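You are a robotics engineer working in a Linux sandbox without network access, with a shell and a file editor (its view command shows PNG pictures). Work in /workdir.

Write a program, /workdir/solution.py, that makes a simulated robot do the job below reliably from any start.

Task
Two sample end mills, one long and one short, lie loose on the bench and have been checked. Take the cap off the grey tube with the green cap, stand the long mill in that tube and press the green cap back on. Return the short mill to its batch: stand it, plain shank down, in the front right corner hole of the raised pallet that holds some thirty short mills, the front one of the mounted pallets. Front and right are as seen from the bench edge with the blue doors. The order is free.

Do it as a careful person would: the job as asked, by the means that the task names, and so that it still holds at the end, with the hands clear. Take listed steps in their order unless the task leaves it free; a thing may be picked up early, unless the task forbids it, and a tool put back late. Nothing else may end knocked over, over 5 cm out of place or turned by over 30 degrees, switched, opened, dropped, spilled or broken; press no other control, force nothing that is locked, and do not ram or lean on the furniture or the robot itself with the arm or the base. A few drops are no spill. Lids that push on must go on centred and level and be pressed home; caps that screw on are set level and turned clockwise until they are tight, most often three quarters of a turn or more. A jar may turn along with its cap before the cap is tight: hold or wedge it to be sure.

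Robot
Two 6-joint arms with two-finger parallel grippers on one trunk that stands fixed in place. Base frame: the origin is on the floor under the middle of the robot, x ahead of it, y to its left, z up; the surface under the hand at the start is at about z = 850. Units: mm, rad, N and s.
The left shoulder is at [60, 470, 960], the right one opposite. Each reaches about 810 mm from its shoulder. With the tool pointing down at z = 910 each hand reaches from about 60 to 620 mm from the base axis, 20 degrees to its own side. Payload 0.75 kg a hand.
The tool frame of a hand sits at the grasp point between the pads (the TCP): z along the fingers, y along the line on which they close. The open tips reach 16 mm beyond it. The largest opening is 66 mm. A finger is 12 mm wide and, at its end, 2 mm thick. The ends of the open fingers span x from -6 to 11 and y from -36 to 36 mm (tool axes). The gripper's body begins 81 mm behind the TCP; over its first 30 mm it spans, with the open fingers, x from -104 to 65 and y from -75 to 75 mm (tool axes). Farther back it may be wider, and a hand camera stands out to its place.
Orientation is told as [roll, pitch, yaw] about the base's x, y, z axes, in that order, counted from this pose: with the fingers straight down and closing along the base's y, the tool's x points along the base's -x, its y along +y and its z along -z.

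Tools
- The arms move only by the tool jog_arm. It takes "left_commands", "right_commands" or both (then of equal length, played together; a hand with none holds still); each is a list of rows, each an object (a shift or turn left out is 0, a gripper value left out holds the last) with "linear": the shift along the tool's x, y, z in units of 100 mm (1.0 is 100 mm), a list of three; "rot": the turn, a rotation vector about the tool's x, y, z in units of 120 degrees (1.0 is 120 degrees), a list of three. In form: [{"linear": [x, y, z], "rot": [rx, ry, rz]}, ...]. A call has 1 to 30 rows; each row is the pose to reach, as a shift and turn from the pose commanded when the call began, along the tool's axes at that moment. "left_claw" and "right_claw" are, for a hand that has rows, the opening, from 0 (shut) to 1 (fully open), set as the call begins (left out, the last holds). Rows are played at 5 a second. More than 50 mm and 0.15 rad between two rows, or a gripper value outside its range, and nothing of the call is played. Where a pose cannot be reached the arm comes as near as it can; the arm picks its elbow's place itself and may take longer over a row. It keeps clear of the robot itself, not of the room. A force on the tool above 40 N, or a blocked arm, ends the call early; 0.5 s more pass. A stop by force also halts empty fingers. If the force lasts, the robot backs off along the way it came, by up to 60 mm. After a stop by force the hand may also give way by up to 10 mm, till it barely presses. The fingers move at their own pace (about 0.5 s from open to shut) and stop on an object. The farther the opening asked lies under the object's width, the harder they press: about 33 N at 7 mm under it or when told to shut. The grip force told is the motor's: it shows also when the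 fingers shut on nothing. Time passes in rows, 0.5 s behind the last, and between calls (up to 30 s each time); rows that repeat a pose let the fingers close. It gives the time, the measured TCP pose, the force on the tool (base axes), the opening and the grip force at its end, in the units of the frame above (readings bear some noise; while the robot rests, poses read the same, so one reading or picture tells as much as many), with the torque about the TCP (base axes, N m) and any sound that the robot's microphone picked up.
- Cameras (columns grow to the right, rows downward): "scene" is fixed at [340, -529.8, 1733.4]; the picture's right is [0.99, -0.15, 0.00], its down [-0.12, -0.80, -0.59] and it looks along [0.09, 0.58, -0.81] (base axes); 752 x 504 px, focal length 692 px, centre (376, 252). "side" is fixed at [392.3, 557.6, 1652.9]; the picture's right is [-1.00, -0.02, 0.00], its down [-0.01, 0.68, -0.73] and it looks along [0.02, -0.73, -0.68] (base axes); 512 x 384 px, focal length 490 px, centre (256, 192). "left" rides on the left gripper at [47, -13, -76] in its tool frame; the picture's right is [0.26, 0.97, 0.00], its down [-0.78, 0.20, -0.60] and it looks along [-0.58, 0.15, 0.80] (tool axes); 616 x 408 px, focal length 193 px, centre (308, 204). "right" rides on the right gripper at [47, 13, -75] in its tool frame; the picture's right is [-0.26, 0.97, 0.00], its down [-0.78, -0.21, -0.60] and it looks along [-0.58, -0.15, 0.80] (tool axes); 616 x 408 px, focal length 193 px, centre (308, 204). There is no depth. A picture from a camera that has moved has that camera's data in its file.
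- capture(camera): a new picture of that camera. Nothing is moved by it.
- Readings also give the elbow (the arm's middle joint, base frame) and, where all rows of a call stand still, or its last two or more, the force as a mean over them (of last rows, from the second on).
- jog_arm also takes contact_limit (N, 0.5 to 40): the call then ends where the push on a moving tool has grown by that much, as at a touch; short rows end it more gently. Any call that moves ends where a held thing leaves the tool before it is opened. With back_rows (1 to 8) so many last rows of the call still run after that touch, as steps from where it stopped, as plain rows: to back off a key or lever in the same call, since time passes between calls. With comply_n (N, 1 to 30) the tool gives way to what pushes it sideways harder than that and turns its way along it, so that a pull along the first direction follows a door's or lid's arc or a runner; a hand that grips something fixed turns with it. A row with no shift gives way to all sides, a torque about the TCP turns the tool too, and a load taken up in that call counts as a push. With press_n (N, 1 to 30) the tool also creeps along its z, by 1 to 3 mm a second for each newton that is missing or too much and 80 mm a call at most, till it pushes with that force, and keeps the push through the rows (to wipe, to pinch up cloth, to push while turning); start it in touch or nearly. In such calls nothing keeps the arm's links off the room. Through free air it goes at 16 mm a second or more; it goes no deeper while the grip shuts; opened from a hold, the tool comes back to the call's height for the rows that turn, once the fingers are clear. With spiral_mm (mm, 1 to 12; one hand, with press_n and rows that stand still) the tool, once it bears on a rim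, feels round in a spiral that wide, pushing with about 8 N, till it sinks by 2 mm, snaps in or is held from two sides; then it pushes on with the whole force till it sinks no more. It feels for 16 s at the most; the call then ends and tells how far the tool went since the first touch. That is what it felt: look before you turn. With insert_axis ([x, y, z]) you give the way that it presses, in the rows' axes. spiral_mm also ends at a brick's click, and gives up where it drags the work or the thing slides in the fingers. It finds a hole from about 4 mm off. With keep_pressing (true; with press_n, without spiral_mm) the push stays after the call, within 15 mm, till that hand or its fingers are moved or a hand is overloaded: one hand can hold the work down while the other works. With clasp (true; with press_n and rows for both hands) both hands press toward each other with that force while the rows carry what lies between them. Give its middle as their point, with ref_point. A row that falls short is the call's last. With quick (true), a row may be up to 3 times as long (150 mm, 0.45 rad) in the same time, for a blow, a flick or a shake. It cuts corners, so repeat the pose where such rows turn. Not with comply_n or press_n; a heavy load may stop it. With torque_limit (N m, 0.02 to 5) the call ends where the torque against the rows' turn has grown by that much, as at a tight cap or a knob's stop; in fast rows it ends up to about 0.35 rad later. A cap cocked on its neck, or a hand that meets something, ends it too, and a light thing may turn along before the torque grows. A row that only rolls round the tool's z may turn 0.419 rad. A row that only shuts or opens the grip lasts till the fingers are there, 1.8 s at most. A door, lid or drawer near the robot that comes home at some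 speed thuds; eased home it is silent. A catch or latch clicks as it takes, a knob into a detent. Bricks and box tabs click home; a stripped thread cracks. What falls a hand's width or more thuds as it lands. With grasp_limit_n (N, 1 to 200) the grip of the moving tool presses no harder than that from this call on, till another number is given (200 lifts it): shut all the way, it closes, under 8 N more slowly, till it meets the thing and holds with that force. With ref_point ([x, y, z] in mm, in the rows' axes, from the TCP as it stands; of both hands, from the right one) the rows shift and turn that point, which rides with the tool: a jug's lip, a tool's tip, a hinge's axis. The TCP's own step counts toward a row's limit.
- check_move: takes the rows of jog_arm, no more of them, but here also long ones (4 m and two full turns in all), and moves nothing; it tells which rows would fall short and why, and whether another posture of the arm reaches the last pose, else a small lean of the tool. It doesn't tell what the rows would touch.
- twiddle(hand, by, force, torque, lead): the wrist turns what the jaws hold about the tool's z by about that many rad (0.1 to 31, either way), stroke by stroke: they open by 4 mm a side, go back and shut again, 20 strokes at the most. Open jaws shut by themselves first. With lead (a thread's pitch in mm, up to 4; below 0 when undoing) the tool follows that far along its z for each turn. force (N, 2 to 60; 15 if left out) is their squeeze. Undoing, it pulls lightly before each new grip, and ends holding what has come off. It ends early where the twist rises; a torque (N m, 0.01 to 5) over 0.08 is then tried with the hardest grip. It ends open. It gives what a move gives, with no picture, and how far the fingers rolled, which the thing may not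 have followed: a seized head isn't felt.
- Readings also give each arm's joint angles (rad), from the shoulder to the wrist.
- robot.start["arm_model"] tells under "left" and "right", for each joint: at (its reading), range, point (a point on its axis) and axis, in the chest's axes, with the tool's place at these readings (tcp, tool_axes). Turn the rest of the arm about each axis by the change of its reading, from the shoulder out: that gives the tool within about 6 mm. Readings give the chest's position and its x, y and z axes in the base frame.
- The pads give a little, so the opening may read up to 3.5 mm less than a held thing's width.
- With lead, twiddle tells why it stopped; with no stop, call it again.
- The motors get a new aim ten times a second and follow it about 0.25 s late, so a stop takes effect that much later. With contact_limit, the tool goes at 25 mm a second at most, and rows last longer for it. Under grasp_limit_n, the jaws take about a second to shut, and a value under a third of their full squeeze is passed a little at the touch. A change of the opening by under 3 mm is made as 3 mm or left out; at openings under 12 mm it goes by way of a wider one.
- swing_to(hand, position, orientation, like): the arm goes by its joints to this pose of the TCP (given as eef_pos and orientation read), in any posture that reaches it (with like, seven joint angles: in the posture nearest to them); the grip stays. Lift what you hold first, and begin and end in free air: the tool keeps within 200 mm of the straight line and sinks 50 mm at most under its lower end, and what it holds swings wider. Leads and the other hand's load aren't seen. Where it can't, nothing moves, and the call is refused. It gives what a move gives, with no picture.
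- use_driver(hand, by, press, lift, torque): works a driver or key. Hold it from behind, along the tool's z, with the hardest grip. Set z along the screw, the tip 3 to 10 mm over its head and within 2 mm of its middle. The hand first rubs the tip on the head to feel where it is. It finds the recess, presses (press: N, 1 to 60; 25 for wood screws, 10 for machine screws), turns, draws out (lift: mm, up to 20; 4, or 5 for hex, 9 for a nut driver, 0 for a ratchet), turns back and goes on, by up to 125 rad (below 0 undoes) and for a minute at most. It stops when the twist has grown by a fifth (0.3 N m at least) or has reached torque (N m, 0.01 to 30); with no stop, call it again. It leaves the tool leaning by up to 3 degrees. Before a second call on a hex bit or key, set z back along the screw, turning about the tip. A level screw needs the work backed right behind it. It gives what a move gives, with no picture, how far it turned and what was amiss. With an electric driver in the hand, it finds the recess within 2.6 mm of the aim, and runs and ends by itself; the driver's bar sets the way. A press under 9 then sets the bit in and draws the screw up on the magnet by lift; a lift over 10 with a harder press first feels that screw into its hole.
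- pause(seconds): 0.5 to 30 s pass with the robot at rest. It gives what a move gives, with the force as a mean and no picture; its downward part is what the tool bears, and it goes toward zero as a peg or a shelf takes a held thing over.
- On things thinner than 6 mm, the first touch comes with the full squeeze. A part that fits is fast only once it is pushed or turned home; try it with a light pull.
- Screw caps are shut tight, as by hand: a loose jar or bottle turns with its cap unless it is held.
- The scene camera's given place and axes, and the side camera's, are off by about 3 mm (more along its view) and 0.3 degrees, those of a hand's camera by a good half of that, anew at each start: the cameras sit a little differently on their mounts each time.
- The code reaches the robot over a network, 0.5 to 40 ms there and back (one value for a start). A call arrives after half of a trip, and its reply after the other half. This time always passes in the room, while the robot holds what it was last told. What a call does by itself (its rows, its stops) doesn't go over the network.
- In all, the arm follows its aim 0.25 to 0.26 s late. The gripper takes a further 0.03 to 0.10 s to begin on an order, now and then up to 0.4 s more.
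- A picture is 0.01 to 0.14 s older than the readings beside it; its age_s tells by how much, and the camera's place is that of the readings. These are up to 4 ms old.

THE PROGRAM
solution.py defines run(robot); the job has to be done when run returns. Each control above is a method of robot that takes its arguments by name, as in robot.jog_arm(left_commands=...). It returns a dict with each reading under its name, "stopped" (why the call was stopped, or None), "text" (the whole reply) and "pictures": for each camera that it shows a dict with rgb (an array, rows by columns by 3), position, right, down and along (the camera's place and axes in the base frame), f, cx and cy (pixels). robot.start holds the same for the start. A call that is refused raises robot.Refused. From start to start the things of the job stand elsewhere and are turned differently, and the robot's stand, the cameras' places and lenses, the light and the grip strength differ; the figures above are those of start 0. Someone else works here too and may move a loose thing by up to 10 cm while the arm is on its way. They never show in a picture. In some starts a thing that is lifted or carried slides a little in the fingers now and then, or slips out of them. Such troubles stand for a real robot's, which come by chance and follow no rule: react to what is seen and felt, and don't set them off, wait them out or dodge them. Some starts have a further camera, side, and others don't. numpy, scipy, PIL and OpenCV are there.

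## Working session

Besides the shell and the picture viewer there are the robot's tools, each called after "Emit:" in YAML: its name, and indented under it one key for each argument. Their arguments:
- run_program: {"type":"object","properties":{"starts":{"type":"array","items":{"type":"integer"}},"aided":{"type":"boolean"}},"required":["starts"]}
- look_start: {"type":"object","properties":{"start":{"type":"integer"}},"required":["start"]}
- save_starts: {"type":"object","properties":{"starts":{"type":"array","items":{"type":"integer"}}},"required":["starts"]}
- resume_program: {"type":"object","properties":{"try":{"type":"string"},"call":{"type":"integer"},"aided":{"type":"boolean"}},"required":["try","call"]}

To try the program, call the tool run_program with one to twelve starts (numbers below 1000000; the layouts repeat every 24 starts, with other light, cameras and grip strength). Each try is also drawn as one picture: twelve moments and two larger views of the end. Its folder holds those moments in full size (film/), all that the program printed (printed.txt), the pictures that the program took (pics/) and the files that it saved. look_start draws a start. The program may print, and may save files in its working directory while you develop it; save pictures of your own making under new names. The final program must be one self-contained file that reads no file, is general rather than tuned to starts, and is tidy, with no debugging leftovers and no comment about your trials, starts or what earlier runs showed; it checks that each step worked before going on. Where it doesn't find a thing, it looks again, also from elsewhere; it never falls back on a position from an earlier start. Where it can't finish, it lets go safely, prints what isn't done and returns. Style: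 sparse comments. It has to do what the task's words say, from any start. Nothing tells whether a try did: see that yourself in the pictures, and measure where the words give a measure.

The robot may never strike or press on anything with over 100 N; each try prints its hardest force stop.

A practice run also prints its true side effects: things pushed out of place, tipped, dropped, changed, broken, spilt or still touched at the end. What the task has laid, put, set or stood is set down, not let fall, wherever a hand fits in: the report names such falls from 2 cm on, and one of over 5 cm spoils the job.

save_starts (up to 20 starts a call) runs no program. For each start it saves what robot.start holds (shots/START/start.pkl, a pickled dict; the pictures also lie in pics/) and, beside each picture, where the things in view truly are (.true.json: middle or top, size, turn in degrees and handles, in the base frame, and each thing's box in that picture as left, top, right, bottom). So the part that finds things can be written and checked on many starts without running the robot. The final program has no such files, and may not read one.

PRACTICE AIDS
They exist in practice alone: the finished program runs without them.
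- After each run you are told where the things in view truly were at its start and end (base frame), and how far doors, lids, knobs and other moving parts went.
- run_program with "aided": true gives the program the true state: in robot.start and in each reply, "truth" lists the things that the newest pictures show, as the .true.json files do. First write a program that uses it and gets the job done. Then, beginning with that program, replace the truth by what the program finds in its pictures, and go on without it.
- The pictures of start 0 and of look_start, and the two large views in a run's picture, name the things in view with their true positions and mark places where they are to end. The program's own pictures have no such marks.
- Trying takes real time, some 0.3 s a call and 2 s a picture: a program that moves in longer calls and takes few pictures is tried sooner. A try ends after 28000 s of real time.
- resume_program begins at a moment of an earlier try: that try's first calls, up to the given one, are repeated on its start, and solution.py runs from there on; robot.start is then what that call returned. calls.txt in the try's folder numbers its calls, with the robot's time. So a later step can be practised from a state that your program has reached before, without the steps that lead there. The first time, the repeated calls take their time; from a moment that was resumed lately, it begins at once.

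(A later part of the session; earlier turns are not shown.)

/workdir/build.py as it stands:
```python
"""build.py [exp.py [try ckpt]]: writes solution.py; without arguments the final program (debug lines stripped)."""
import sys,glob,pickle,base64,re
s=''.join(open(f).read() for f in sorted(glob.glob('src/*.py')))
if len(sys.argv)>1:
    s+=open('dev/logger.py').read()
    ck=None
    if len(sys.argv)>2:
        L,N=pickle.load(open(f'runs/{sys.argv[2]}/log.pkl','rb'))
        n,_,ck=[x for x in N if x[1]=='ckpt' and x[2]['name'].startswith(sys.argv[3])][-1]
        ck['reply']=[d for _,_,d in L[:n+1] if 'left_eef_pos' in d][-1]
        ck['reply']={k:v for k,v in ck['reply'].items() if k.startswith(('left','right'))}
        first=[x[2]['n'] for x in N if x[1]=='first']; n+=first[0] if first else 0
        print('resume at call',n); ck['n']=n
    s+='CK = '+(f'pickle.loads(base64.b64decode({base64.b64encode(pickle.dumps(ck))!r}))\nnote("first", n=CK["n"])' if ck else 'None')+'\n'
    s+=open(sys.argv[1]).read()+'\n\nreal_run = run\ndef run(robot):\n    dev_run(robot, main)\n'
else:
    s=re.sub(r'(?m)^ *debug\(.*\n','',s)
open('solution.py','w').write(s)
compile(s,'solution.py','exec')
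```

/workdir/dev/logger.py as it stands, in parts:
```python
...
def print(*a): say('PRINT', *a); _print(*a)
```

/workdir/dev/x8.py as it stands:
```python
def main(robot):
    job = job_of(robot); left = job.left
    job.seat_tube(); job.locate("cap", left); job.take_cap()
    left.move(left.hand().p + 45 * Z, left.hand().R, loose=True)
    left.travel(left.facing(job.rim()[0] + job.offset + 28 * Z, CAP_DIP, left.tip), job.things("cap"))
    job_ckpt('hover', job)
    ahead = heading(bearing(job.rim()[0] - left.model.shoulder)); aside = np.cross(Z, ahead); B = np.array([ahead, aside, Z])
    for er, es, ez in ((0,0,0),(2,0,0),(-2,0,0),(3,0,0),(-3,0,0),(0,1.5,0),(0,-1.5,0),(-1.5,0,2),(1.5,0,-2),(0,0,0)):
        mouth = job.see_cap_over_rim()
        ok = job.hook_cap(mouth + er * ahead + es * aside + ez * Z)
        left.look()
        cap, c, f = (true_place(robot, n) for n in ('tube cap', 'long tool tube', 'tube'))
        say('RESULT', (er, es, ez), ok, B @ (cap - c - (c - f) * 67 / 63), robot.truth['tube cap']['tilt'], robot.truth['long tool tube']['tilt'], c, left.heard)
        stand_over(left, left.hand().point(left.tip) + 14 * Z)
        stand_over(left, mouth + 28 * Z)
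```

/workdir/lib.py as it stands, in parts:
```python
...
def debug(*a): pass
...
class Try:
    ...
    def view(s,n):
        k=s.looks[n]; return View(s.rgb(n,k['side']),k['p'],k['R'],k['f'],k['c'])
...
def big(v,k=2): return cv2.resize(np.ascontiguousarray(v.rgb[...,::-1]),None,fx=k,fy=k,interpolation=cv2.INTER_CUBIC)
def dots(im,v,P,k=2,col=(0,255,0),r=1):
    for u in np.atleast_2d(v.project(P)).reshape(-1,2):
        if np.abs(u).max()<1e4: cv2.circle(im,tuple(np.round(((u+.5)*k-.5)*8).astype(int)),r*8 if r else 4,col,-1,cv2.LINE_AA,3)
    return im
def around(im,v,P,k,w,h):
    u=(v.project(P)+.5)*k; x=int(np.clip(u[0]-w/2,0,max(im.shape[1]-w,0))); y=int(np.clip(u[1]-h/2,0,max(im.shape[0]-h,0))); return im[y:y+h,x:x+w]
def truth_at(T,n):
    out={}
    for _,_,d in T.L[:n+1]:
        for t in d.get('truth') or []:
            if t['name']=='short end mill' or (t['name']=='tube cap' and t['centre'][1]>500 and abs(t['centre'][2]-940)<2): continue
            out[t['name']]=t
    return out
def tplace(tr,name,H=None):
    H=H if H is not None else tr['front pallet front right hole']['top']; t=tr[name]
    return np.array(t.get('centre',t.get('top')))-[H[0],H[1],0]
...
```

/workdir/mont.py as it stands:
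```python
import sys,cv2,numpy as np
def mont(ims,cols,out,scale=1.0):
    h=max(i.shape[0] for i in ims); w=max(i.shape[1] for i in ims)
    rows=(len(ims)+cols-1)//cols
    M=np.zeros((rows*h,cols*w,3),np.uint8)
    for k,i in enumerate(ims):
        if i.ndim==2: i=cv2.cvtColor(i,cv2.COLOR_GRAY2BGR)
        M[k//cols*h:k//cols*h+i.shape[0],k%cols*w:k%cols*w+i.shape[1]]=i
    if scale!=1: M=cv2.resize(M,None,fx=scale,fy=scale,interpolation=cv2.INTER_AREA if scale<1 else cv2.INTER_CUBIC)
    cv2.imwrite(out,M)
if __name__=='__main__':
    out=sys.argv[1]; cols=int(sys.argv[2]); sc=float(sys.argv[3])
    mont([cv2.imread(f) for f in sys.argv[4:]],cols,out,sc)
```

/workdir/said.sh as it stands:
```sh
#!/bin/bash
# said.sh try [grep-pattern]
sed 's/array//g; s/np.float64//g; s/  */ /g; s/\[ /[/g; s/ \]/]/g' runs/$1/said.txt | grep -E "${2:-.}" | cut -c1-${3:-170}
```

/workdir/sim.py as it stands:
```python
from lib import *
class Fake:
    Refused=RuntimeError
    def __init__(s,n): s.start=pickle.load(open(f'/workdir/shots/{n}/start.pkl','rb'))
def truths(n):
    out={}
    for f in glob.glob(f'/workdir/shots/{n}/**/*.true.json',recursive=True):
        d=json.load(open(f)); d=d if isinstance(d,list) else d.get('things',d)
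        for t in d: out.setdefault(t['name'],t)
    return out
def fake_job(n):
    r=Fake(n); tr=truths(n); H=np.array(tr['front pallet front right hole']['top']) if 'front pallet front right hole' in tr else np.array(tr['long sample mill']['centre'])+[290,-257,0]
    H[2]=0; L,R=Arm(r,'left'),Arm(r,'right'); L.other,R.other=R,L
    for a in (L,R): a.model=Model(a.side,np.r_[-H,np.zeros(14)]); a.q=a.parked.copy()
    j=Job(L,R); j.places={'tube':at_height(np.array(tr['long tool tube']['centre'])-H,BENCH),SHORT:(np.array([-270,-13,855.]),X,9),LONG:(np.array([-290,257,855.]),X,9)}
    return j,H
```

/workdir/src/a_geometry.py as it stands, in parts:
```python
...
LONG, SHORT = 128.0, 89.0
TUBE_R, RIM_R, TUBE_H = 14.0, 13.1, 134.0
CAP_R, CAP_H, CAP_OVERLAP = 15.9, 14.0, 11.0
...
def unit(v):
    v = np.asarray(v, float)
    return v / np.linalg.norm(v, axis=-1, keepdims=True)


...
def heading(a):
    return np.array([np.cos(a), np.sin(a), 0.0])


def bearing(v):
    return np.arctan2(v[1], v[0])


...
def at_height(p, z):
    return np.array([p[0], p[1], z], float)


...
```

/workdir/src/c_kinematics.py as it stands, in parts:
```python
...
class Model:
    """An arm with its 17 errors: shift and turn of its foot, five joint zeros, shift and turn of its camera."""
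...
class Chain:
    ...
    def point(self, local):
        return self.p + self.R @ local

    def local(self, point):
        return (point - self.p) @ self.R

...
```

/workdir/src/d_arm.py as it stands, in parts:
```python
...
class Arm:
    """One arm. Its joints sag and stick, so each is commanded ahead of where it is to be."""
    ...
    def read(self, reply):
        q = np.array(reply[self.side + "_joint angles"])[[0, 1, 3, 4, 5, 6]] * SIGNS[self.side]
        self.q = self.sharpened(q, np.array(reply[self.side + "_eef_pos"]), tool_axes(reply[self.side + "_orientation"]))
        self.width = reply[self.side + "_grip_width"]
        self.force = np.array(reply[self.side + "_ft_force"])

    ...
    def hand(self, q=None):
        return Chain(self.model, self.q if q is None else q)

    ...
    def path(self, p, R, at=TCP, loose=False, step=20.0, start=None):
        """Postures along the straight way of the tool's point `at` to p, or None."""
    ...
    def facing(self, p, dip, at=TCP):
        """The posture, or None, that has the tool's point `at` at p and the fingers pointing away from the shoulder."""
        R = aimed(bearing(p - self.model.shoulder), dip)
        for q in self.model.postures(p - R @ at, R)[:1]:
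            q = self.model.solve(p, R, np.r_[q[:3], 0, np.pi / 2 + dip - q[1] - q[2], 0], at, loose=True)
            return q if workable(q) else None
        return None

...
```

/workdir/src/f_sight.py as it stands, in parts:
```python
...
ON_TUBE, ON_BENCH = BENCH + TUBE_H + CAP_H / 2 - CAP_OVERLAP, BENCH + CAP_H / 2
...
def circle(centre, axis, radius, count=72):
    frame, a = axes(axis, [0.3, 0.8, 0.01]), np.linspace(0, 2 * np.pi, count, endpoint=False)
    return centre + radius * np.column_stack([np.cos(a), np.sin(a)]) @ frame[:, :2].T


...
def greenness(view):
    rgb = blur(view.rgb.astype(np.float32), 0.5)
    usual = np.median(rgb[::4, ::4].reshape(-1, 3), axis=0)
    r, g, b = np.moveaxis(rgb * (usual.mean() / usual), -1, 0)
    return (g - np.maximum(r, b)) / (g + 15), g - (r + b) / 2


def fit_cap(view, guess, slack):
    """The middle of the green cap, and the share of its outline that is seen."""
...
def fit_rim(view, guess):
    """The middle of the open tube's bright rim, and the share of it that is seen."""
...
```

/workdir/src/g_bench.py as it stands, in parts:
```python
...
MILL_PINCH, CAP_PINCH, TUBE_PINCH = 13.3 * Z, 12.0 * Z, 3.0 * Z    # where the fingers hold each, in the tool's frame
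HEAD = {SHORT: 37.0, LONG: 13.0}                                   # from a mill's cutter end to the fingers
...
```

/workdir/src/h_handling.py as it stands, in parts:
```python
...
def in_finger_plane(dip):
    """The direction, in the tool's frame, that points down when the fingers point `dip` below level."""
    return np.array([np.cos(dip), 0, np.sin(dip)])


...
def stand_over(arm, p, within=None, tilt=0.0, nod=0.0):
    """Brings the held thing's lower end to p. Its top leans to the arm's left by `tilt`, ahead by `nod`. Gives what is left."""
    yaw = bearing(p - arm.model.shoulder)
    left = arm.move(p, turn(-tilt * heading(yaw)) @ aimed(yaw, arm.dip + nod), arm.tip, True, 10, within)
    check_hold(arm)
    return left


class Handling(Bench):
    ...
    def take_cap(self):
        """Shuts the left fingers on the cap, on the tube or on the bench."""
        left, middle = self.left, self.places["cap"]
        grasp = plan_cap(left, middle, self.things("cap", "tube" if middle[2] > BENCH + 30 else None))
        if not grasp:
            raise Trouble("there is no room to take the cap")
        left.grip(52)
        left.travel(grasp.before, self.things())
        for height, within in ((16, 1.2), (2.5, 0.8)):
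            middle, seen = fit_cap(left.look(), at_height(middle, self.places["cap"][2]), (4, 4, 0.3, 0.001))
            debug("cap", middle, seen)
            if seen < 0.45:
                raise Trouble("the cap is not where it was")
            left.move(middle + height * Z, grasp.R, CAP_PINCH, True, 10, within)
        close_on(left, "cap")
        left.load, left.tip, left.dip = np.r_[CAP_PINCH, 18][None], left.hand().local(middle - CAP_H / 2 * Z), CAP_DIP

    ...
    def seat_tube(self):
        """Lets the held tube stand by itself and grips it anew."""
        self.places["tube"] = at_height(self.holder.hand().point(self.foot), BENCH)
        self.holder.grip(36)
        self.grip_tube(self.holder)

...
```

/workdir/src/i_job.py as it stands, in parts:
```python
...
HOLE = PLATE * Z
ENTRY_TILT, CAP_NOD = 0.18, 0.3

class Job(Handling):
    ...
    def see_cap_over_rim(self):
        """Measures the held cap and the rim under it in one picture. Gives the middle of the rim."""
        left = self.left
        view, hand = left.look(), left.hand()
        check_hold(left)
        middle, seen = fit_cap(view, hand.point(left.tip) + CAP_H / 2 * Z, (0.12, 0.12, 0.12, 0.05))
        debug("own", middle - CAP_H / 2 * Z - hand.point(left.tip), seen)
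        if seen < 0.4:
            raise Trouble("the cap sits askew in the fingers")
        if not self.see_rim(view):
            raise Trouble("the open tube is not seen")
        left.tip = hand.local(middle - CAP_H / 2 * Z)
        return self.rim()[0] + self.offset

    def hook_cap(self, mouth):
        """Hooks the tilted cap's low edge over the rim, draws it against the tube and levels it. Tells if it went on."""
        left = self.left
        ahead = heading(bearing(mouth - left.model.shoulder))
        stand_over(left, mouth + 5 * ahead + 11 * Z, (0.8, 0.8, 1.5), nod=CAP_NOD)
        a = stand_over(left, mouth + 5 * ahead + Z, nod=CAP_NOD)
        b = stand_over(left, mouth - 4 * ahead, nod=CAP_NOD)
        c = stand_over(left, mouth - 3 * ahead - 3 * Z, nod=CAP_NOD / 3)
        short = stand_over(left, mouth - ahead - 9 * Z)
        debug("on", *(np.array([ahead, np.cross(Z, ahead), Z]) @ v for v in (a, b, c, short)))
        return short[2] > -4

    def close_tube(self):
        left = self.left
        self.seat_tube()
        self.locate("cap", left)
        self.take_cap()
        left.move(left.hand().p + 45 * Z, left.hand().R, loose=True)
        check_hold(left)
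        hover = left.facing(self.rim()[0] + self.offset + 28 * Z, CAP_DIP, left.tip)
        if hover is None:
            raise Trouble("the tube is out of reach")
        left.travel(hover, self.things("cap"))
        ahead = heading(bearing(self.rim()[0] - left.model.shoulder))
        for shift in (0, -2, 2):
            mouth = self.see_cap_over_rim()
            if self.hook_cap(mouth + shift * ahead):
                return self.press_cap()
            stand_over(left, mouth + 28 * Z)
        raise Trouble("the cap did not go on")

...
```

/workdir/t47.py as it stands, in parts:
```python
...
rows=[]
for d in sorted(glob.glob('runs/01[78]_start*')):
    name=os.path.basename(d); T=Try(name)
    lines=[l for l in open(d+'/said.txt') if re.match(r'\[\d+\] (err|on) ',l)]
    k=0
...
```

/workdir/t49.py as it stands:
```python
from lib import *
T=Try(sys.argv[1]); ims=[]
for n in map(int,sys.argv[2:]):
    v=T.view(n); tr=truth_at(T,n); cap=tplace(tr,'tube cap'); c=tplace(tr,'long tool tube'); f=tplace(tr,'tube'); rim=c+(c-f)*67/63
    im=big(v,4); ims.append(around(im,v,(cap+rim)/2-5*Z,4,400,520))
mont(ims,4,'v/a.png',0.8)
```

Emit:
resume_program:
  try: "018_start5"
  call: 284
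  aided: true

```text
start 5: the program ran to its end; ended at 355 s after 29 calls; force stops 0; side effects: tube is still touched; tube/cap is still touched; picture: runs/020_start5/film.png
truly, at the start (base frame, mm): long tool tube middle [333.0, 101.0, 917.0], turned 69.0 degrees; long sample mill middle [341.0, 200.0, 855.0], turned -90.0 degrees; tube top [333.0, 101.0, 854.0], turned 69.0 degrees; short sample mill middle [361.0, -70.0, 855.0], turned -90.0 degrees; front pallet front right hole top [631.0, -57.0, 977.0], turned -90.0 degrees; tube cap middle [333.0, 101.0, 980.0], turned 69.0 degrees; short end mill middle [631.0, 43.0, 1021.0], turned 136.0 degrees; short end mill middle [631.0, 23.0, 1021.0], turned -108.0 degrees; pulse key middle [596.0, -625.0, 909.0], slid to -0.0 (shut 0.0, open 4.0); short end mill middle [651.0, 44.0, 1021.0], turned 82.0 degrees; short end mill middle [631.0, 4.0, 1021.0], turned 157.0 degrees; short end mill middle [651.0, 23.0, 1021.0], turned 79.0 degrees; short end mill middle [651.0, 4.0, 1021.0], turned -174.0 degrees; short end mill middle [671.0, 43.0, 1021.0], turned 147.0 degrees; short end mill middle [671.0, 24.0, 1021.0], turned 44.0 degrees
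truly, at the end (base frame, mm): long tool tube middle [332.0, 102.0, 917.0], turned 72.0 degrees; long sample mill middle [329.0, 99.0, 918.0], turned 47.0 degrees; tube top [333.0, 102.0, 854.0], turned 72.0 degrees; short sample mill middle [631.0, -56.0, 1021.0], turned 113.0 degrees; front pallet front right hole top [631.0, -56.0, 977.0], turned -90.0 degrees; tube cap middle [332.0, 100.0, 1021.0], turned 77.0 degrees; short end mill middle [631.0, 43.0, 1021.0], turned 136.0 degrees; short end mill middle [631.0, 23.0, 1021.0], turned -108.0 degrees; short end mill middle [631.0, 4.0, 1021.0], turned 157.0 degrees; short end mill middle [651.0, 44.0, 1021.0], turned 82.0 degrees; short end mill middle [651.0, 23.0, 1021.0], turned 79.0 degrees; short end mill middle [651.0, 4.0, 1021.0], turned -174.0 degrees; short end mill middle [671.0, 43.0, 1021.0], turned 147.0 degrees; short end mill middle [671.0, 24.0, 1021.0], turned 44.0 degrees; short end mill middle [671.0, 4.0, 1021.0], turned -128.0 degrees; short end mill middle [691.0, 43.0, 1021.0], turned 86.0 degrees
truly, parts that move: pulse key slides from 0 (shut) to 4 (open) mm: -0 at the start, -0 to -0 on the way, -0 at the end; measure key slides from 0 (shut) to 4 (open) mm: -0 at the start, -0 to -0 on the way, -0 at the end; gauge probe slides from 0 (shut) to 80 (open) mm: 0 at the start, 0 to 0 on the way, 0 at the end
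TROUBLE the cap sits askew in the fingers
```

```bash
cd /workdir && ./said.sh 020_start5 . 200
```

```text
[8] sees left {'cap': ([-273.2, 336.3, 857.])}
[14] cap [-272. 336.2 856.6] 0.90
[17] cap [-271.9 334.9 857.] 0.82
[29] own [0.1 -0.1 0.2] 0.36
[29] PRINT TROUBLE the cap sits askew in the fingers
[29] Traceback (most recent call last):
 File "solution.py", line 1694, in dev_run
 try: main(Logger(robot))
 ~~~~^^^^^^^^^^^^^^^
 File "solution.py", line 1735, in main
 mouth = job.see_cap_over_rim()
 File "solution.py", line 1565, in see_cap_over_rim
 raise Trouble("the cap sits askew in the fingers")
<run_path>.Trouble: the cap sits askew in the fingers
```

```bash
cd /workdir && cat > t51.py <<'E'
from lib import *
import lib
np.set_printoptions(precision=1,suppress=True,linewidth=200,sign=' ')
T=Try(sys.argv[1]); ims=[]
for n in map(int,sys.argv[2:]):
    v=T.view(n); tr=truth_at(T,n); cap=tplace(tr,'tube cap')
    for sl in ((.12,.12,.12,.05),(3,3,3,.05)):
        k,s=fit_cap(v,cap,sl); print(n,k-cap,s)
        im=big(v,5); dots(im,v,np.vstack([circle(k+e*7*Z,Z,CAP_R,48) for e in (1,-1)]),5,(0,0,255),0); ims.append(around(im,v,cap,5,440,340))
    g=greenness(v); 
    for x,sc in ((g[0],600),(g[1],4)):
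        im=cv2.resize(np.clip(x*sc+30,0,255).astype(np.uint8),None,fx=5,fy=5,interpolation=cv2.INTER_NEAREST); ims.append(cv2.cvtColor(around(im,v,cap,5,440,340),cv2.COLOR_GRAY2BGR))
mont(ims,4,'v/a.png',0.75)
E
python t51.py 020_start5 17 29
```

```text
17 [-0.  -0.1  0.1] 0.8125
17 [-1.1  0.2  0.8] 0.8875
29 [ 0.  0. -0.] 0.6875
29 [-0.   0.1  0. ] 0.6875
```

View /workdir/v/a.png

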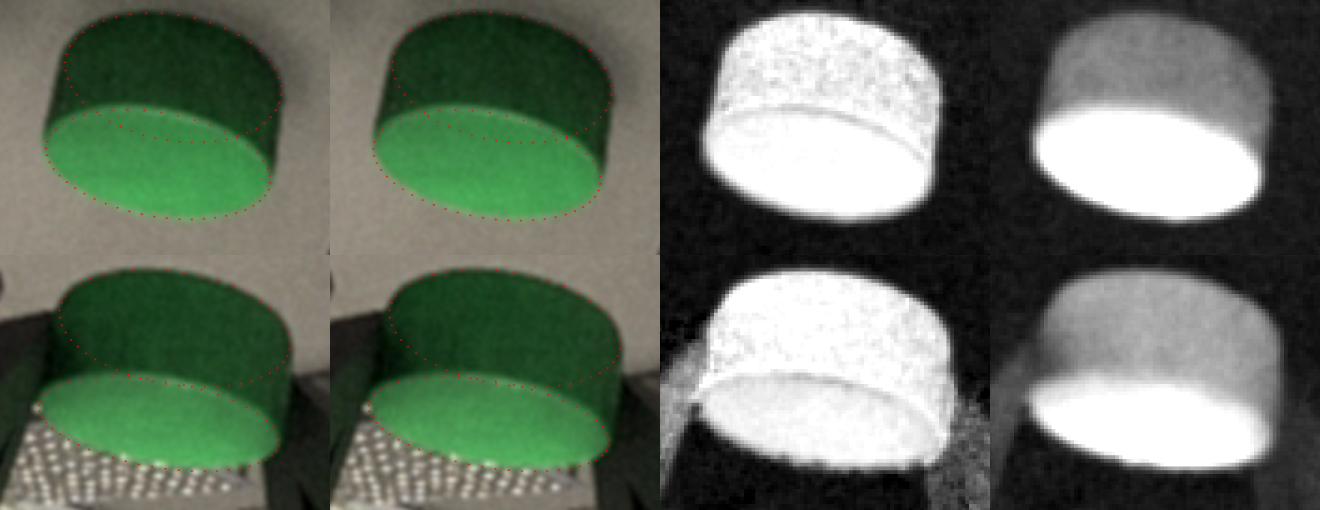

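```bash
cd /workdir && cat > t48.py <<'E'
from lib import *
import re
np.set_printoptions(precision=1,suppress=True,linewidth=200,sign=' ')
out=[]
for d in sorted(glob.glob('runs/01[78]_start*')):
    name=os.path.basename(d); T=Try(name)
    ck=[k for n,t,k in T.N if t=='ckpt'][0]; model=Model('left',ck['left']['errors']); nominal=Model('left',np.zeros(17))
    lines=[(int(l[1:l.index(']')]),l) for l in open(d+'/said.txt') if re.match(r'\[\d+\] (cap|rim) ',l)]
    for i in range(2,len(lines)):
        if ' rim ' in lines[i][1] and ' cap ' in lines[i-1][1]:
            n1,n2=lines[i-1][0],lines[i][0]
            v1,v2=T.view(n1),T.view(n2)
            tr=truth_at(T,n1); c1=tplace(tr,'tube cap')
            if c1[2]>900: continue
            k=next(j for j in range(n1,n2) if T.L[j][1].get('left_claw')==0); rep=T.L[k][2]
            a=Arm.__new__(Arm); a.side='left'; a.nominal=nominal; a.model=model; a.read(rep); h=a.hand()
            tr=truth_at(T,n2); cap=tplace(tr,'tube cap'); c=tplace(tr,'long tool tube'); f=tplace(tr,'tube'); rim=c+(c-f)*67/63
            p2,R2=T.looks[n2]['hand']; r=unit((rim-v2.p)*[1,1,0]); B=np.array([r,np.cross(Z,r),Z])
            m,s0=fit_cap(v1,at_height(c1,ON_BENCH),(4,4,1.0,.001)); held=p2+R2@h.local(m)
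            mouth,s1=fit_rim(v2,at_height(rim,984))
            own,s2=fit_cap(v2,held,(3,3,3,.05)); ray=unit(own-v2.p); mix=own-0.5*ray*(ray@(own-held))
            res=[B@(x-mouth-(cap-rim)) for x in (held,own,mix)]
            print(name,n2,'grasp',res[0],'own',res[1],'mix',res[2],'bench',B@(m-c1),'rim',B@(mouth-rim),np.array([s0,s1,s2])); out.append(res)
out=np.array(out); print(out.mean(0),out.std(0))
E
python t48.py
```

```text
017_start0 334 grasp [ 1.5 -2.2 -0.9] own [-2.  -0.2  1.5] mix [-0.1 -0.1  0.6] bench [ 0.1  1.2 -0.5] rim [-0.4  0.5 -0.8] [ 0.8  0.9  0.6]
017_start1 359 grasp [ 2.3 -0.2 -1.9] own [ 1.2  0.5 -0.1] mix [ 2.   0.5 -0.4] bench [ 0.7 -0.5 -1.5] rim [-1.6 -0.9  0.2] [ 0.8  1.   0.7]
017_start2 301 grasp [ 3.2  0.5 -1.5] own [ 2.5  0.1 -1.2] mix [ 2.9  0.1 -1.4] bench [ 0.8  0.3 -1.1] rim [-1.6  0.1  0.1] [ 0.8  1.   0.7]
018_start20 403 grasp [ 1.   0.5 -1.3] own [-0.2  0.6 -0.5] mix [ 0.5  0.5 -0.8] bench [ 0.3  4.1 -1.5] rim [-0.5 -1.2 -0.1] [ 0.8  1.   0.7]
018_start20 553 grasp [ 0.6  0.2 -1.3] own [-0.7  0.6  0.1] mix [ 0.1  0.6 -0.3] bench [ 0.1  2.7 -1.3] rim [-0.6 -1.2 -0.1] [ 0.8  1.   0.7]
018_start4 316 grasp [-1.   1.1  0.5] own [-1.4 -0.   0.6] mix [-1.2 -0.   0.5] bench [ 1.  -0.9 -0.7] rim [ 1.1 -0.6  0.2] [ 0.8  0.9  0.8]
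018_start5 313 grasp [ 1.9  0.2 -2.2] own [ 1.6 -0.5 -0.6] mix [ 2.  -0.5 -0.8] bench [ 0.2  0.4 -0.2] rim [-1.4  0.5  0.1] [ 0.8  0.9  0.7]
018_start5 436 grasp [ 1.4 -1.9 -1.7] own [-0.1  0.1  0.4] mix [ 0.9  0.1 -0. ] bench [-0.1  0.5 -0.2] rim [-0.5 -0.1  0.2] [ 0.8  0.9  0.7]
018_start5 568 grasp [ 0.7 -0.9 -1.2] own [-0.8 -0.4  0.8] mix [ 0.2 -0.4  0.3] bench [ 1.   0.3 -0.7] rim [ 0.6  0.7  0.4] [ 0.8  0.9  0.7]
018_start5 706 grasp [ 0.2 -2.3 -2.4] own [ 0.2 -0.4 -0.1] mix [ 0.6 -0.4 -0.3] bench [-0.2  0.3 -0.5] rim [ 0.5  0.8  0.3] [ 0.8  1.   0.7]
018_start5 754 grasp [ 0.3 -2.3 -1.7] own [-0.3 -0.2  0.1] mix [ 0.3 -0.2 -0.2] bench [ 0.8  0.4 -0.8] rim [ 0.1  0.5  0.3] [ 0.7  1.   0.6]
018_start5 863 grasp [ 0.5 -1.5 -1.9] own [-0.2  0.1 -0.4] mix [ 0.4  0.1 -0.6] bench [-0.   0.1 -0.5] rim [ 0.8  0.5  0.4] [ 0.8  0.9  0.7]
018_start7 319 grasp [ 1.5 -0.4 -0.1] own [ 0.4 -0.7  0.3] mix [ 0.9 -0.7  0. ] bench [ 1.4 -0.4 -0.8] rim [ 0.2 -0.3  0.2] [ 0.8  1.   0.7]
018_start8 327 grasp [ 0.4  0.9 -1. ] own [-0.2  0.9  0.3] mix [ 0.3  0.9  0. ] bench [ 0.2  0.1 -1. ] rim [-0.3 -1.7  0.2] [ 0.8  1.   0.7]
[[ 1.  -0.6 -1.3]
 [ 0.   0.   0.1]
 [ 0.7  0.  -0.2]] [[ 1.   1.2  0.8]
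 [ 1.1  0.5  0.6]
 [ 1.   0.4  0.5]]
```

```bash
cd /workdir && sed -i 's/(0.12, 0.12, 0.12, 0.05)/(3, 3, 3, 0.05)/' src/i_job.py && sed -i 's/(4, 4, 0.3, 0.001)/(4, 4, 1, 0.001)/' src/h_handling.py && python build.py dev/x8.py 018_start5 insert_long
```

```text
resume at call 284
```

Emit:
resume_program:
  try: "018_start5"
  call: 284
  aided: true

```text
start 5: the program ran to its end; ended at 491 s after 139 calls; force stops 0; side effects: tube is still touched; tube/cap is still touched; picture: runs/021_start5/film.png
truly, at the start (base frame, mm): long tool tube middle [333.0, 101.0, 917.0], turned 69.0 degrees; long sample mill middle [341.0, 200.0, 855.0], turned -90.0 degrees; tube top [333.0, 101.0, 854.0], turned 69.0 degrees; short sample mill middle [361.0, -70.0, 855.0], turned -90.0 degrees; front pallet front right hole top [631.0, -57.0, 977.0], turned -90.0 degrees; tube cap middle [333.0, 101.0, 980.0], turned 69.0 degrees; short end mill middle [631.0, 43.0, 1021.0], turned 136.0 degrees; short end mill middle [631.0, 23.0, 1021.0], turned -108.0 degrees; pulse key middle [596.0, -625.0, 909.0], slid to -0.0 (shut 0.0, open 4.0); short end mill middle [651.0, 44.0, 1021.0], turned 82.0 degrees; short end mill middle [631.0, 4.0, 1021.0], turned 157.0 degrees; short end mill middle [651.0, 23.0, 1021.0], turned 79.0 degrees; short end mill middle [651.0, 4.0, 1021.0], turned -174.0 degrees; short end mill middle [671.0, 43.0, 1021.0], turned 147.0 degrees; short end mill middle [671.0, 24.0, 1021.0], turned 44.0 degrees
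truly, at the end (base frame, mm): long tool tube middle [332.0, 102.0, 917.0], turned 73.0 degrees; tube top [332.0, 102.0, 854.0], turned 73.0 degrees; short sample mill middle [631.0, -56.0, 1021.0], turned 113.0 degrees; front pallet front right hole top [631.0, -56.0, 977.0], turned -90.0 degrees; tube cap middle [333.0, 99.0, 1019.0], turned 76.0 degrees; short end mill middle [631.0, 43.0, 1021.0], turned 136.0 degrees; short end mill middle [631.0, 23.0, 1021.0], turned -108.0 degrees; short end mill middle [631.0, 4.0, 1021.0], turned 157.0 degrees; short end mill middle [651.0, 44.0, 1021.0], turned 82.0 degrees; short end mill middle [651.0, 23.0, 1021.0], turned 79.0 degrees; short end mill middle [651.0, 4.0, 1021.0], turned -174.0 degrees; short end mill middle [671.0, 43.0, 1021.0], turned 147.0 degrees; short end mill middle [671.0, 24.0, 1021.0], turned 44.0 degrees; short end mill middle [671.0, 4.0, 1021.0], turned -128.0 degrees; short end mill middle [691.0, 43.0, 1021.0], turned 86.0 degrees; short end mill middle [691.0, 23.0, 1021.0], turned 167.0 degrees
truly, parts that move: pulse key slides from 0 (shut) to 4 (open) mm: -0 at the start, -0 to -0 on the way, -0 at the end; measure key slides from 0 (shut) to 4 (open) mm: -0 at the start, -0 to -0 on the way, -0 at the end; gauge probe slides from 0 (shut) to 80 (open) mm: 0 at the start, 0 to 0 on the way, 0 at the end
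```

```bash
cd /workdir && ./said.sh 021_start5 . 200
```

```text
[8] sees left {'cap': ([-273.1, 336.3, 857.])}
[14] cap [-271.9 336.1 856.6] 0.88
[17] cap [-271.7 334.8 857.] 0.86
[27] own [-0.2 0.9 2.4] 0.66
[27] rim [-299. 157.2 984.] [-0.8 1.9 0.3] 1.00
[33] on [0.3 -0.2 -0.5] [-1.5 0.4 0.9] [-1.3 0.5 2.] [-0.4 0.4 0.]
[35] RESULT (0, 0, 0) True [0.2 -1.4 -2.] 0 1 [-299. 159. 917.] 
[39] own [0. -0.1 -0.1] 0.70
[39] rim [-299.3 157.3 984.] [-0.5 2. 0.3] 1.00
[44] on [0.4 0.8 -0.8] [-1.9 0.4 -0.] [-1.1 -0.3 2.1] [0.5 -0.2 -0.1]
[46] RESULT (2, 0, 0) True [0.6 0.8 -2.] 0 1 [-299. 158. 917.] 
[50] own [0.1 -0. -0.] 0.69
[50] rim [-298.8 156.9 984.] [-0.7 2.1 0.4] 1.00
[56] on [-0.8 0.1 -1.5] [-1.9 1.2 -1.6] [-0.9 1.1 -0.1] [-0.3 1.2 -1.9]
[58] RESULT (-2, 0, 0) True [0.7 0.8 -1.] 1 1 [-301. 159. 917.] 
[62] own [0.5 -0.4 -0.4] 0.66
[62] rim [-300.4 157.9 983.9] [-0.6 2.2 0.4] 0.99
[67] on [-0.4 0.1 -0.8] [-1.1 0.4 0.6] [-0.8 -0.6 1.6] [-0.1 -0.2 0.2]
[69] RESULT (3, 0, 0) True [0.6 0.8 -2.] 0 1 [-299. 158. 917.] 
[73] own [-0.2 0.2 0.2] 0.70
[73] rim [-298.7 156.9 984.] [-0.6 1.9 0.4] 0.99
[78] on [-0.6 0.7 -1.4] [-2.4 1. -0.7] [-1.4 0.9 0.1] [-0.9 0.6 -0.3]
[80] RESULT (-3, 0, 0) True [0.7 0.8 -2.] 1 1 [-301. 159. 917.] 
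[84] own [0. -0.1 -0.1] 0.60
[84] rim [-300.3 157.8 984.3] [-0.5 2.9 0.3] 0.90
[90] on [-0.7 0.9 -0.6] [-2.3 1.4 -1.] [-1. 1.6 -0.2] [-0.4 0.7 -0.2]
[92] RESULT (0, 1.5, 0) True [1.6 0.1 -0.9] 1 2 [-301. 159. 917.] 
[96] own [-0.2 0.2 0.1] 0.71
[96] rim [-299.8 157.7 984.3] [0.3 2.8 0.1] 0.88
[101] on [-0.1 -0.1 0.1] [-1.8 -0.3 -0.1] [-0.3 -0.2 1.4] [-0.5 -0.6 -0.6]
[103] RESULT (0, -1.5, 0) True [0.1 -0.1 -2.] 0 2 [-300. 158. 917.] 
[107] own [0.2 -0.2 -0.2] 0.69
[107] rim [-299.7 157.5 984.1] [0.1 2.4 0.3] 0.86
[112] on [-0.5 -0.2 -0.8] [-2. 1.1 -0.7] [-1.4 0.7 -0.4] [-1.1 0. 0.9]
[114] RESULT (-1.5, 0, 2) True [1.3 1.6 -1.] 0 2 [-301. 158. 917.] 
[118] own [-0.1 0.2 0.2] 0.69
[118] rim [-299.8 157.7 984.2] [0.2 2.5 0.1] 0.85
[123] on [-0.3 -0.2 -2.7] [-1.9 0.4 -1.6] [-1.9 0.1 -6.8] [-2.4 -0.1 -13.5]
[125] RESULT (1.5, 0, -2) False [0.6 0.8 7.] 0 0 [-298. 157. 917.] 
[129] own [0.4 -0.5 -2.3] 0.70
[129] rim [-297.9 156.8 984.] [-0.7 1.5 0.4] 1.00
[135] on [-1.2 -0.5 -0.6] [-2. 0.9 -0.1] [-2.2 0.6 -2.1] [-1.6 0.4 -9.3]
[137] RESULT (0, 0, 0) False [1.4 0.2 7.] 1 0 [-299. 158. 917.] 
```

```bash
cd /workdir && cat > t52.py <<'E'
from lib import *
np.set_printoptions(precision=1,suppress=True,linewidth=200,sign=' ')
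T=Try(sys.argv[1]); ck=[k for n,t,k in T.N if t=='ckpt'][0]
def hand(side,rep):
    a=Arm.__new__(Arm); a.side=side; a.nominal=Model(side,np.zeros(17)); a.model=Model(side,ck[side]['errors']); a.read(rep); return a
st=ck['extra']['state']; foot,up=st['foot'],st['upright']; tip=ck['left']['tip']
for a,b in eval(sys.argv[2]):
    first=None
    for n in range(a,b):
        name,kw,d=T.L[n]
        if 'left_eef_pos' not in d: continue
        L,R=hand('left',d),hand('right',d); rim=R.hand().point(foot+up*TUBE_H)
        r=heading(bearing(rim-L.model.shoulder)); B=np.array([r,np.cross(Z,r),Z])
        if first is None: first=rim
        print(n,name[:5],'tip',B@(L.hand().point(tip)-first),'rim',B@(rim-first),'dip %.2f'%np.arcsin(-L.hand().R[2,2]),'F',B@L.force)
    print()
E
python t52.py 021_start5 "[(38,45),(61,68),(117,124),(128,136)]"; python t49.py 021_start5 118 125 129 137
```

```text
38 pause tip [  1.1   1.1  25.6] rim [ 0.  0.  0.] dip 0.90 F [ 3.1  1.8 -0.7]
40 jog_a tip [  4.4   0.8  11.4] rim [ 0.1  0.1  0. ] dip 1.20 F [-0.7 -0.6 -1.3]
41 jog_a tip [ 4.7 -0.3 -0.3] rim [ 0.1  0.1  0. ] dip 1.20 F [-4.2 -0.4 -2.6]
42 jog_a tip [-2.   0.1 -2.1] rim [-0.1 -0.  -0. ] dip 1.20 F [ 5.5 -0.2 -0.2]
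43 jog_a tip [-1.4  0.8 -7.1] rim [ 0.1  0.  -0. ] dip 1.00 F [ 11.4   0.8   3.5]
44 jog_a tip [ -0.7   0.7 -10.9] rim [ 0.1  0.  -0. ] dip 0.90 F [-0.3  0.5 -1.9]

61 pause tip [  0.5   2.2  25. ] rim [ 0.  0.  0.] dip 0.90 F [-5.5  0.  -5.3]
63 jog_a tip [  4.6   0.4  11. ] rim [ 0.2  0.1  0. ] dip 1.20 F [-0.9  0.4  0. ]
64 jog_a tip [ 5.8  0.4  0.4] rim [ 0.3  0.1  0. ] dip 1.20 F [-0.8  1.1 -1.8]
65 jog_a tip [-2.5  0.1 -2. ] rim [-0.3 -0.2  0.1] dip 1.20 F [ 5.5 -0.7 -1.9]
66 jog_a tip [-1.4  1.1 -6. ] rim [ 0.4  0.1  0.1] dip 1.00 F [ 1.7 -0.3 -4. ]
67 jog_a tip [  0.    0.6 -10.7] rim [ 1.3  0.9  0.3] dip 0.90 F [ 3.6 -0.4  1.4]

117 pause tip [-0.5  1.  25.2] rim [ 0.  0.  0.] dip 0.90 F [ 1.9 -1.3 -3.7]
119 jog_a tip [ 4.3  1.2  8.1] rim [ 0.1  0.  -0. ] dip 1.20 F [-0.5  0.  -0.6]
120 jog_a tip [ 4.7  1.5 -0.2] rim [ 0.2  0.  -0. ] dip 1.20 F [ 2.9  0.5  1.4]
121 jog_a tip [-2.7  0.8 -2.3] rim [-0.4 -0.3  0. ] dip 1.20 F [ 2.8 -0.1 -0.9]
122 jog_a tip [-1.3  1.1 -0.1] rim [ 0.5  0.2 -0.1] dip 0.98 F [ 1.  -0.8  2.5]
123 jog_a tip [ 1.5  1.3  0.7] rim [ 2.1  1.1 -0.3] dip 0.87 F [-6.1 -1.   5.7]

128 pause tip [-2.7  1.5 25.8] rim [ 0.  0.  0.] dip 0.90 F [ 1.3  0.2 -2.3]
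130 jog_a tip [  3.8   0.8  13.1] rim [-0.1 -0.1 -0. ] dip 1.20 F [ 0.6 -0.4 -0.3]
131 jog_a tip [  3.9   0.2  13. ] rim [-0.2 -0.1  0. ] dip 1.20 F [ 1.7 -0.1 -0.1]
132 jog_a tip [ 4.4  0.4  2.3] rim [-0.2 -0.2  0. ] dip 1.20 F [11.3 -0.2  4.5]
133 jog_a tip [-3.8 -0.9  0.8] rim [-2.4 -1.4  0.1] dip 1.20 F [ 1.7  0.8 -2.7]
134 jog_a tip [-2.6 -0.7 -0.3] rim [-1.5 -0.8 -0.1] dip 1.00 F [ 7.9  0.3  3.1]
135 jog_a tip [-1.2 -0.5  0.9] rim [-0.6 -0.6 -0.1] dip 0.88 F [ 3.7 -0.6  6.5]
```

```bash
cd /workdir && python - <<'E'
p='/workdir/src/i_job.py'; s=open(p).read()
a=s.index('        stand_over(left, mouth + 5 * ahead + 11 * Z'); b=s.index('    def close_tube')
s=s[:a]+'''        stand_over(left, mouth + 5 * ahead + 11 * Z, (0.8, 0.8, 1.5), nod=0.3)
        for out, height, nod in ((5, 1, 0.3), (-7, 0.5, 0.3), (-7, -1, 0.15), (-7, -2, 0.04), (-5, -8, 0)):
            short = stand_over(left, mouth + out * ahead + height * Z, nod=nod)
            debug("on", np.array([ahead, np.cross(Z, ahead), Z]) @ short)
        return short[2] > -4 and stand_over(left, mouth - 9 * Z)[2] > -5

'''+s[b:]
s=s.replace("ENTRY_TILT, CAP_NOD = 0.18, 0.3","ENTRY_TILT = 0.18")
open(p,'w').write(s)
E
sed -i 's/((0,0,0),(2,0,0),(-2,0,0),(3,0,0),(-3,0,0),(0,1.5,0),(0,-1.5,0),(-1.5,0,2),(1.5,0,-2),(0,0,0))/((0,0,0),(1.5,0,-2),(3,0,-2),(-3,0,-2),(0,1.5,-1),(0,-1.5,-1),(-1.5,0,2),(3,0,2),(1.5,0,-2),(0,0,0))/' dev/x8.py; python build.py dev/x8.py 018_start5 insert_long
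```

```text
resume at call 284
```

Emit:
resume_program:
  try: "018_start5"
  call: 284
  aided: true

```text
start 5: the program ran to its end; ended at 515 s after 157 calls; force stops 0; side effects: tube is still touched; tube/cap is still touched; picture: runs/022_start5/film.png
truly, at the start (base frame, mm): long tool tube middle [333.0, 101.0, 917.0], turned 69.0 degrees; long sample mill middle [341.0, 200.0, 855.0], turned -90.0 degrees; tube top [333.0, 101.0, 854.0], turned 69.0 degrees; short sample mill middle [361.0, -70.0, 855.0], turned -90.0 degrees; front pallet front right hole top [631.0, -57.0, 977.0], turned -90.0 degrees; tube cap middle [333.0, 101.0, 980.0], turned 69.0 degrees; short end mill middle [631.0, 43.0, 1021.0], turned 136.0 degrees; short end mill middle [631.0, 23.0, 1021.0], turned -108.0 degrees; pulse key middle [596.0, -625.0, 909.0], slid to -0.0 (shut 0.0, open 4.0); short end mill middle [651.0, 44.0, 1021.0], turned 82.0 degrees; short end mill middle [631.0, 4.0, 1021.0], turned 157.0 degrees; short end mill middle [651.0, 23.0, 1021.0], turned 79.0 degrees; short end mill middle [651.0, 4.0, 1021.0], turned -174.0 degrees; short end mill middle [671.0, 43.0, 1021.0], turned 147.0 degrees; short end mill middle [671.0, 24.0, 1021.0], turned 44.0 degrees
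truly, at the end (base frame, mm): long tool tube middle [334.0, 100.0, 917.0], turned 75.0 degrees; tube top [334.0, 100.0, 854.0], turned 75.0 degrees; short sample mill middle [631.0, -56.0, 1021.0], turned 113.0 degrees; front pallet front right hole top [631.0, -56.0, 977.0], turned -90.0 degrees; tube cap middle [334.0, 98.0, 1016.0], turned 76.0 degrees; short end mill middle [631.0, 43.0, 1021.0], turned 136.0 degrees; short end mill middle [631.0, 23.0, 1021.0], turned -108.0 degrees; short end mill middle [631.0, 4.0, 1021.0], turned 157.0 degrees; short end mill middle [651.0, 44.0, 1021.0], turned 82.0 degrees; short end mill middle [651.0, 23.0, 1021.0], turned 79.0 degrees; short end mill middle [651.0, 4.0, 1021.0], turned -174.0 degrees; short end mill middle [671.0, 43.0, 1021.0], turned 147.0 degrees; short end mill middle [671.0, 24.0, 1021.0], turned 44.0 degrees; short end mill middle [671.0, 4.0, 1021.0], turned -128.0 degrees; short end mill middle [691.0, 43.0, 1021.0], turned 86.0 degrees; short end mill middle [691.0, 23.0, 1021.0], turned 167.0 degrees
truly, parts that move: pulse key slides from 0 (shut) to 4 (open) mm: -0 at the start, -0 to -0 on the way, -0 at the end; measure key slides from 0 (shut) to 4 (open) mm: -0 at the start, -0 to -0 on the way, -0 at the end; gauge probe slides from 0 (shut) to 80 (open) mm: 0 at the start, 0 to 0 on the way, 0 at the end
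```

```bash
cd /workdir && ./said.sh 022_start5 "on |RES|own|PRINT" 200 | sed 's/^\[[0-9]*\] //' | tr '\n' ' ' | sed 's/own/\nown/g'
```

```text
own [-1.1 0.8 -0.5] 0.69 on [-0.4 0.4 -0.4] on [-2.3 0.7 -0.2] on [-1.3 0.5 1.3] on [-0.9 0.4 1.5] on [-0.5 0.3 -0.3] RESULT (0, 0, 0) True [1.5 0.2 -1.] 2 1 [-299. 158. 917.]  
own [-0.1 0.1 0.] 0.74 on [1.1 0.3 -1.] on [-2.3 1.4 -0.4] on [-1.7 1.3 0.8] on [-0.6 1. 1.8] on [-0.5 -0.2 -2.3] RESULT (1.5, 0, -2) True [0.6 0.9 -2.] 2 1 [-297. 157. 917.]  
own [1. -1.4 -0.9] 0.69 on [-0.7 0.5 -1.7] on [-1.7 0.8 -0.] on [-0.8 1.7 -0.] on [-0.8 1. 1.9] on [-0.7 0.3 -0.9] RESULT (3, 0, -2) True [-0.3 1.5 -2.] 3 1 [-296. 156. 917.]  
own [-0.6 0.7 0.5] 0.74 on [0.4 -0.1 -1.3] on [-2.2 1. -1.7] on [-2. 0.7 0.5] on [-1.2 0.8 1.8] on [-1.6 0.4 -2.3] RESULT (-3, 0, -2) True [0. 0. -2.] 2 0 [-298. 157. 917.]  
own [0.3 -0.3 -0.2] 0.72 on [-0.7 1.1 -0.6] on [-2.3 1.5 -2.6] on [-1.8 1.3 0.2] on [-1.3 1.2 1.] on [-0.6 0.6 -1.6] RESULT (0, 1.5, -1) True [2.1 0.9 -2.] 3 2 [-297. 156. 917.]  
own [-0.2 0.2 0.1] 0.74 on [0.2 -0.9 -0.8] on [-1.8 1.2 0.5] on [-0.8 0.7 1.8] on [-0.7 0.6 1.8] on [-0.4 -0.1 -1.4] RESULT (0, -1.5, -1) True [0. 0. -2.] 3 0 [-297. 156. 917.]  
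own [0.3 -0.3 -0.3] 0.74 on [0.2 0.4 -0.1] on [-2.4 1.1 0.3] on [-1.8 1.1 1.2] on [-1.3 1.2 1.7] on [-0.7 0.7 0.6] RESULT (-1.5, 0, 2) True [1.5 0.1 0.] 3 2 [-299. 157. 917.]  
own [-0.2 0.2 0.2] 0.76 on [-0.5 1. -1.1] on [-2. 0.4 0.2] on [-1.1 -0. 0.9] on [-1.1 0.1 1.] on [0.1 0.3 1.] RESULT (3, 0, 2) True [1.6 -1.2 0.] 3 1 [-296. 156. 917.]  
own [0.4 -0.5 -0.4] 0.70 on [0.2 0.5 -0.3] on [-2. 0.9 -0.] on [-0.5 0.9 0.7] on [-0.9 0.7 0.9] on [-0.4 0.3 -1.6] RESULT (1.5, 0, -2) True [-0.1 0. -2.] 3 1 [-297. 156. 917.]  
own [-0.7 0.9 0.6] 0.74 on [-0.2 0.1 -0.1] on [-2. 1.2 0.4] on [-0.9 1.4 0.7] on [0.2 0.9 1.9] on [-0.3 0.2 -0.9] RESULT (0, 0, 0) True [1.4 0.2 -2.] 3 0 [-297. 156. 917.]  
```

```bash
cd /workdir
./said.sh 018_start7 "PRINT|mill |refind|sees|held" 150 | head -30; cat > t53.py <<'E'
from sim import *
np.set_printoptions(precision=2,suppress=True,linewidth=200)
for n in range(24):
    j,H=fake_job(n); R=j.right; out=[]
    for dip in (0.2,0.3,0.4,0.5,0.6):
        tip=MILL_PINCH+(SHORT-HEAD[SHORT])*in_finger_plane(dip)
        q=R.facing(HOLE+30*Z,dip,tip); q2=R.facing(HOLE-34*Z,dip,tip)
        out.append('None' if q is None or q2 is None else '%.2f/%.2f'%(q[2],q2[2]))
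    print(n,H[:2],j.places['tube'][:2],out)
E
python t53.py
```

```text
[121] sees right {89.0: ([-270. , -13.7, 855. , 1. , 0. , 0. , 1.1]), 'cap': ([-297. , 90.1, 980.]), 'tube': ([-297. , 90.1, 850.])}
[125] sees right {89.0: ([-269.5, -15.2, 855. , 1. , -0. , 0. , 1.9]), 'cap': ([-296.5, 90.2, 980.]), 'tube': ([-296.5, 90.2, 850.])}
[133] sees left {}
[137] sees left {128.0: ([-292.4, 257.5, 855. , 1. , 0. , 0. , 1.6])}
[145] sees right {89.0: ([-269.5, -13.7, 855. , 1. , 0. , 0. , 3.8])}
[153] refind 0.77 -0.15 0.86 -2.07
[154] mill [0. -0.2 0.] [-0.1 1.2 -1.]
[156] PRINT the hole is out of reach
[168] sees right {89.0: ([-238.5, -26.7, 855. , 1. , 0. , 0. , 1.6]), 'cap': ([-297.2, 91.7, 979.9]), 'tube': ([-297.2, 91.7, 850.])}
[174] refind 0.80 0.15 0.58 -2.41
[175] mill [0. 0.2 0.] [0.6 0.4 -1.1]
[190] held 89.00 [-0.5 -0. 0.3] 0.00 0.66 -0.28
[212] sees right {'cap': ([-296.8, 88.7, 980.]), 'tube': ([-296.8, 88.7, 850.])}
[216] sees right {'cap': ([-296.7, 89.2, 980.]), 'tube': ([-296.7, 89.2, 850.])}
[230] held tube [-297.3 89.6 980.] [-0.4 -0.3 1.9]
[262] sees left {128.0: ([-291.5, 256.8, 855. , 1. , -0. , 0. , 2.9]), 'cap': ([-269.8, 178.3, 857.])}
[269] refind 0.83 -0.25 0.00 21.59
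[270] mill [-0. -0.3 0.] [0.4 -0. -0.8]
[280] held 128.00 [0.6 -0. 1.4] 0.59 0.68 1.17
[283] held 128.00 [-9.3 -0. -5.2] 0.00 0.68 -10.68
[296] sees left {'cap': ([-269.2, 179.5, 857.])}
0 [ 631. -157.] [-178.  208.] ['1.53/1.63', '1.46/1.58', '1.38/1.51', '1.27/1.43', '1.15/1.33']
1 [581. -57.] [-161.   84.] ['1.46/1.56', '1.39/1.51', '1.30/1.44', '1.19/1.35', '1.06/1.25']
2 [ 631. -157.] [-236.   91.] ['1.53/1.63', '1.46/1.58', '1.38/1.51', '1.27/1.43', '1.15/1.33']
3 [ 631. -107.] [-235.  127.] ['1.40/1.50', '1.32/1.45', '1.23/1.37', '1.11/1.28', '0.97/1.17']
4 [ 631. -107.] [-264.   46.] ['1.40/1.50', '1.32/1.45', '1.23/1.37', '1.11/1.28', '0.97/1.17']
5 [631. -57.] [-298.  158.] ['1.23/1.35', '1.15/1.28', '1.04/1.20', '0.90/1.10', '0.70/0.96']
6 [631. -57.] [-170.  132.] ['1.23/1.35', '1.15/1.28', '1.04/1.20', '0.90/1.10', '0.70/0.96']
7 [ 681. -107.] [-297.   90.] ['1.14/1.26', '1.05/1.19', '0.93/1.10', '0.76/0.99', 'None']
8 [ 581. -157.] [-269.   96.] ['1.73/1.83', '1.67/1.78', '1.59/1.72', '1.50/1.64', '1.39/1.55']
9 [ 631. -107.] [-307.  136.] ['1.40/1.50', '1.32/1.45', '1.23/1.37', '1.11/1.28', '0.97/1.17']
10 [ 681. -107.] [-231.  124.] ['1.14/1.26', '1.05/1.19', '0.93/1.10', '0.76/0.99', 'None']
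11 [ 631. -107.] [-111.  108.] ['1.40/1.50', '1.32/1.45', '1.23/1.37', '1.11/1.28', '0.97/1.17']
12 [ 631. -107.] [-203.  109.] ['1.40/1.50', '1.32/1.45', '1.23/1.37', '1.11/1.28', '0.97/1.17']
13 [ 681. -107.] [-110.  235.] ['1.14/1.26', '1.05/1.19', '0.93/1.10', '0.76/0.99', 'None']
14 [ 681. -107.] [-160.  162.] ['1.14/1.26', '1.05/1.19', '0.93/1.10', '0.76/0.99', 'None']
15 [ 581. -107.] [-125.   29.] ['1.61/1.71', '1.54/1.66', '1.46/1.59', '1.36/1.51', '1.25/1.42']
16 [ 581. -107.] [-303.  109.] ['1.61/1.71', '1.54/1.66', '1.46/1.59', '1.36/1.51', '1.25/1.42']
17 [631. -57.] [-188.  230.] ['1.23/1.35', '1.15/1.28', '1.04/1.20', '0.90/1.10', '0.70/0.96']
18 [ 681. -107.] [-156.  230.] ['1.14/1.26', '1.05/1.19', '0.93/1.10', '0.76/0.99', 'None']
19 [631. -57.] [-120.  182.] ['1.23/1.35', '1.15/1.28', '1.04/1.20', '0.90/1.10', '0.70/0.96']
20 [ 581. -107.] [-317.  178.] ['1.61/1.71', '1.54/1.66', '1.46/1.59', '1.36/1.51', '1.25/1.42']
21 [ 631. -157.] [-216.  129.] ['1.53/1.63', '1.46/1.58', '1.38/1.51', '1.27/1.43', '1.15/1.33']
22 [ 631. -107.] [-110.  120.] ['1.40/1.50', '1.32/1.45', '1.23/1.37', '1.11/1.28', '0.97/1.17']
23 [ 631. -107.] [-190.   40.] ['1.40/1.50', '1.32/1.45', '1.23/1.37', '1.11/1.28', '0.97/1.17']
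```

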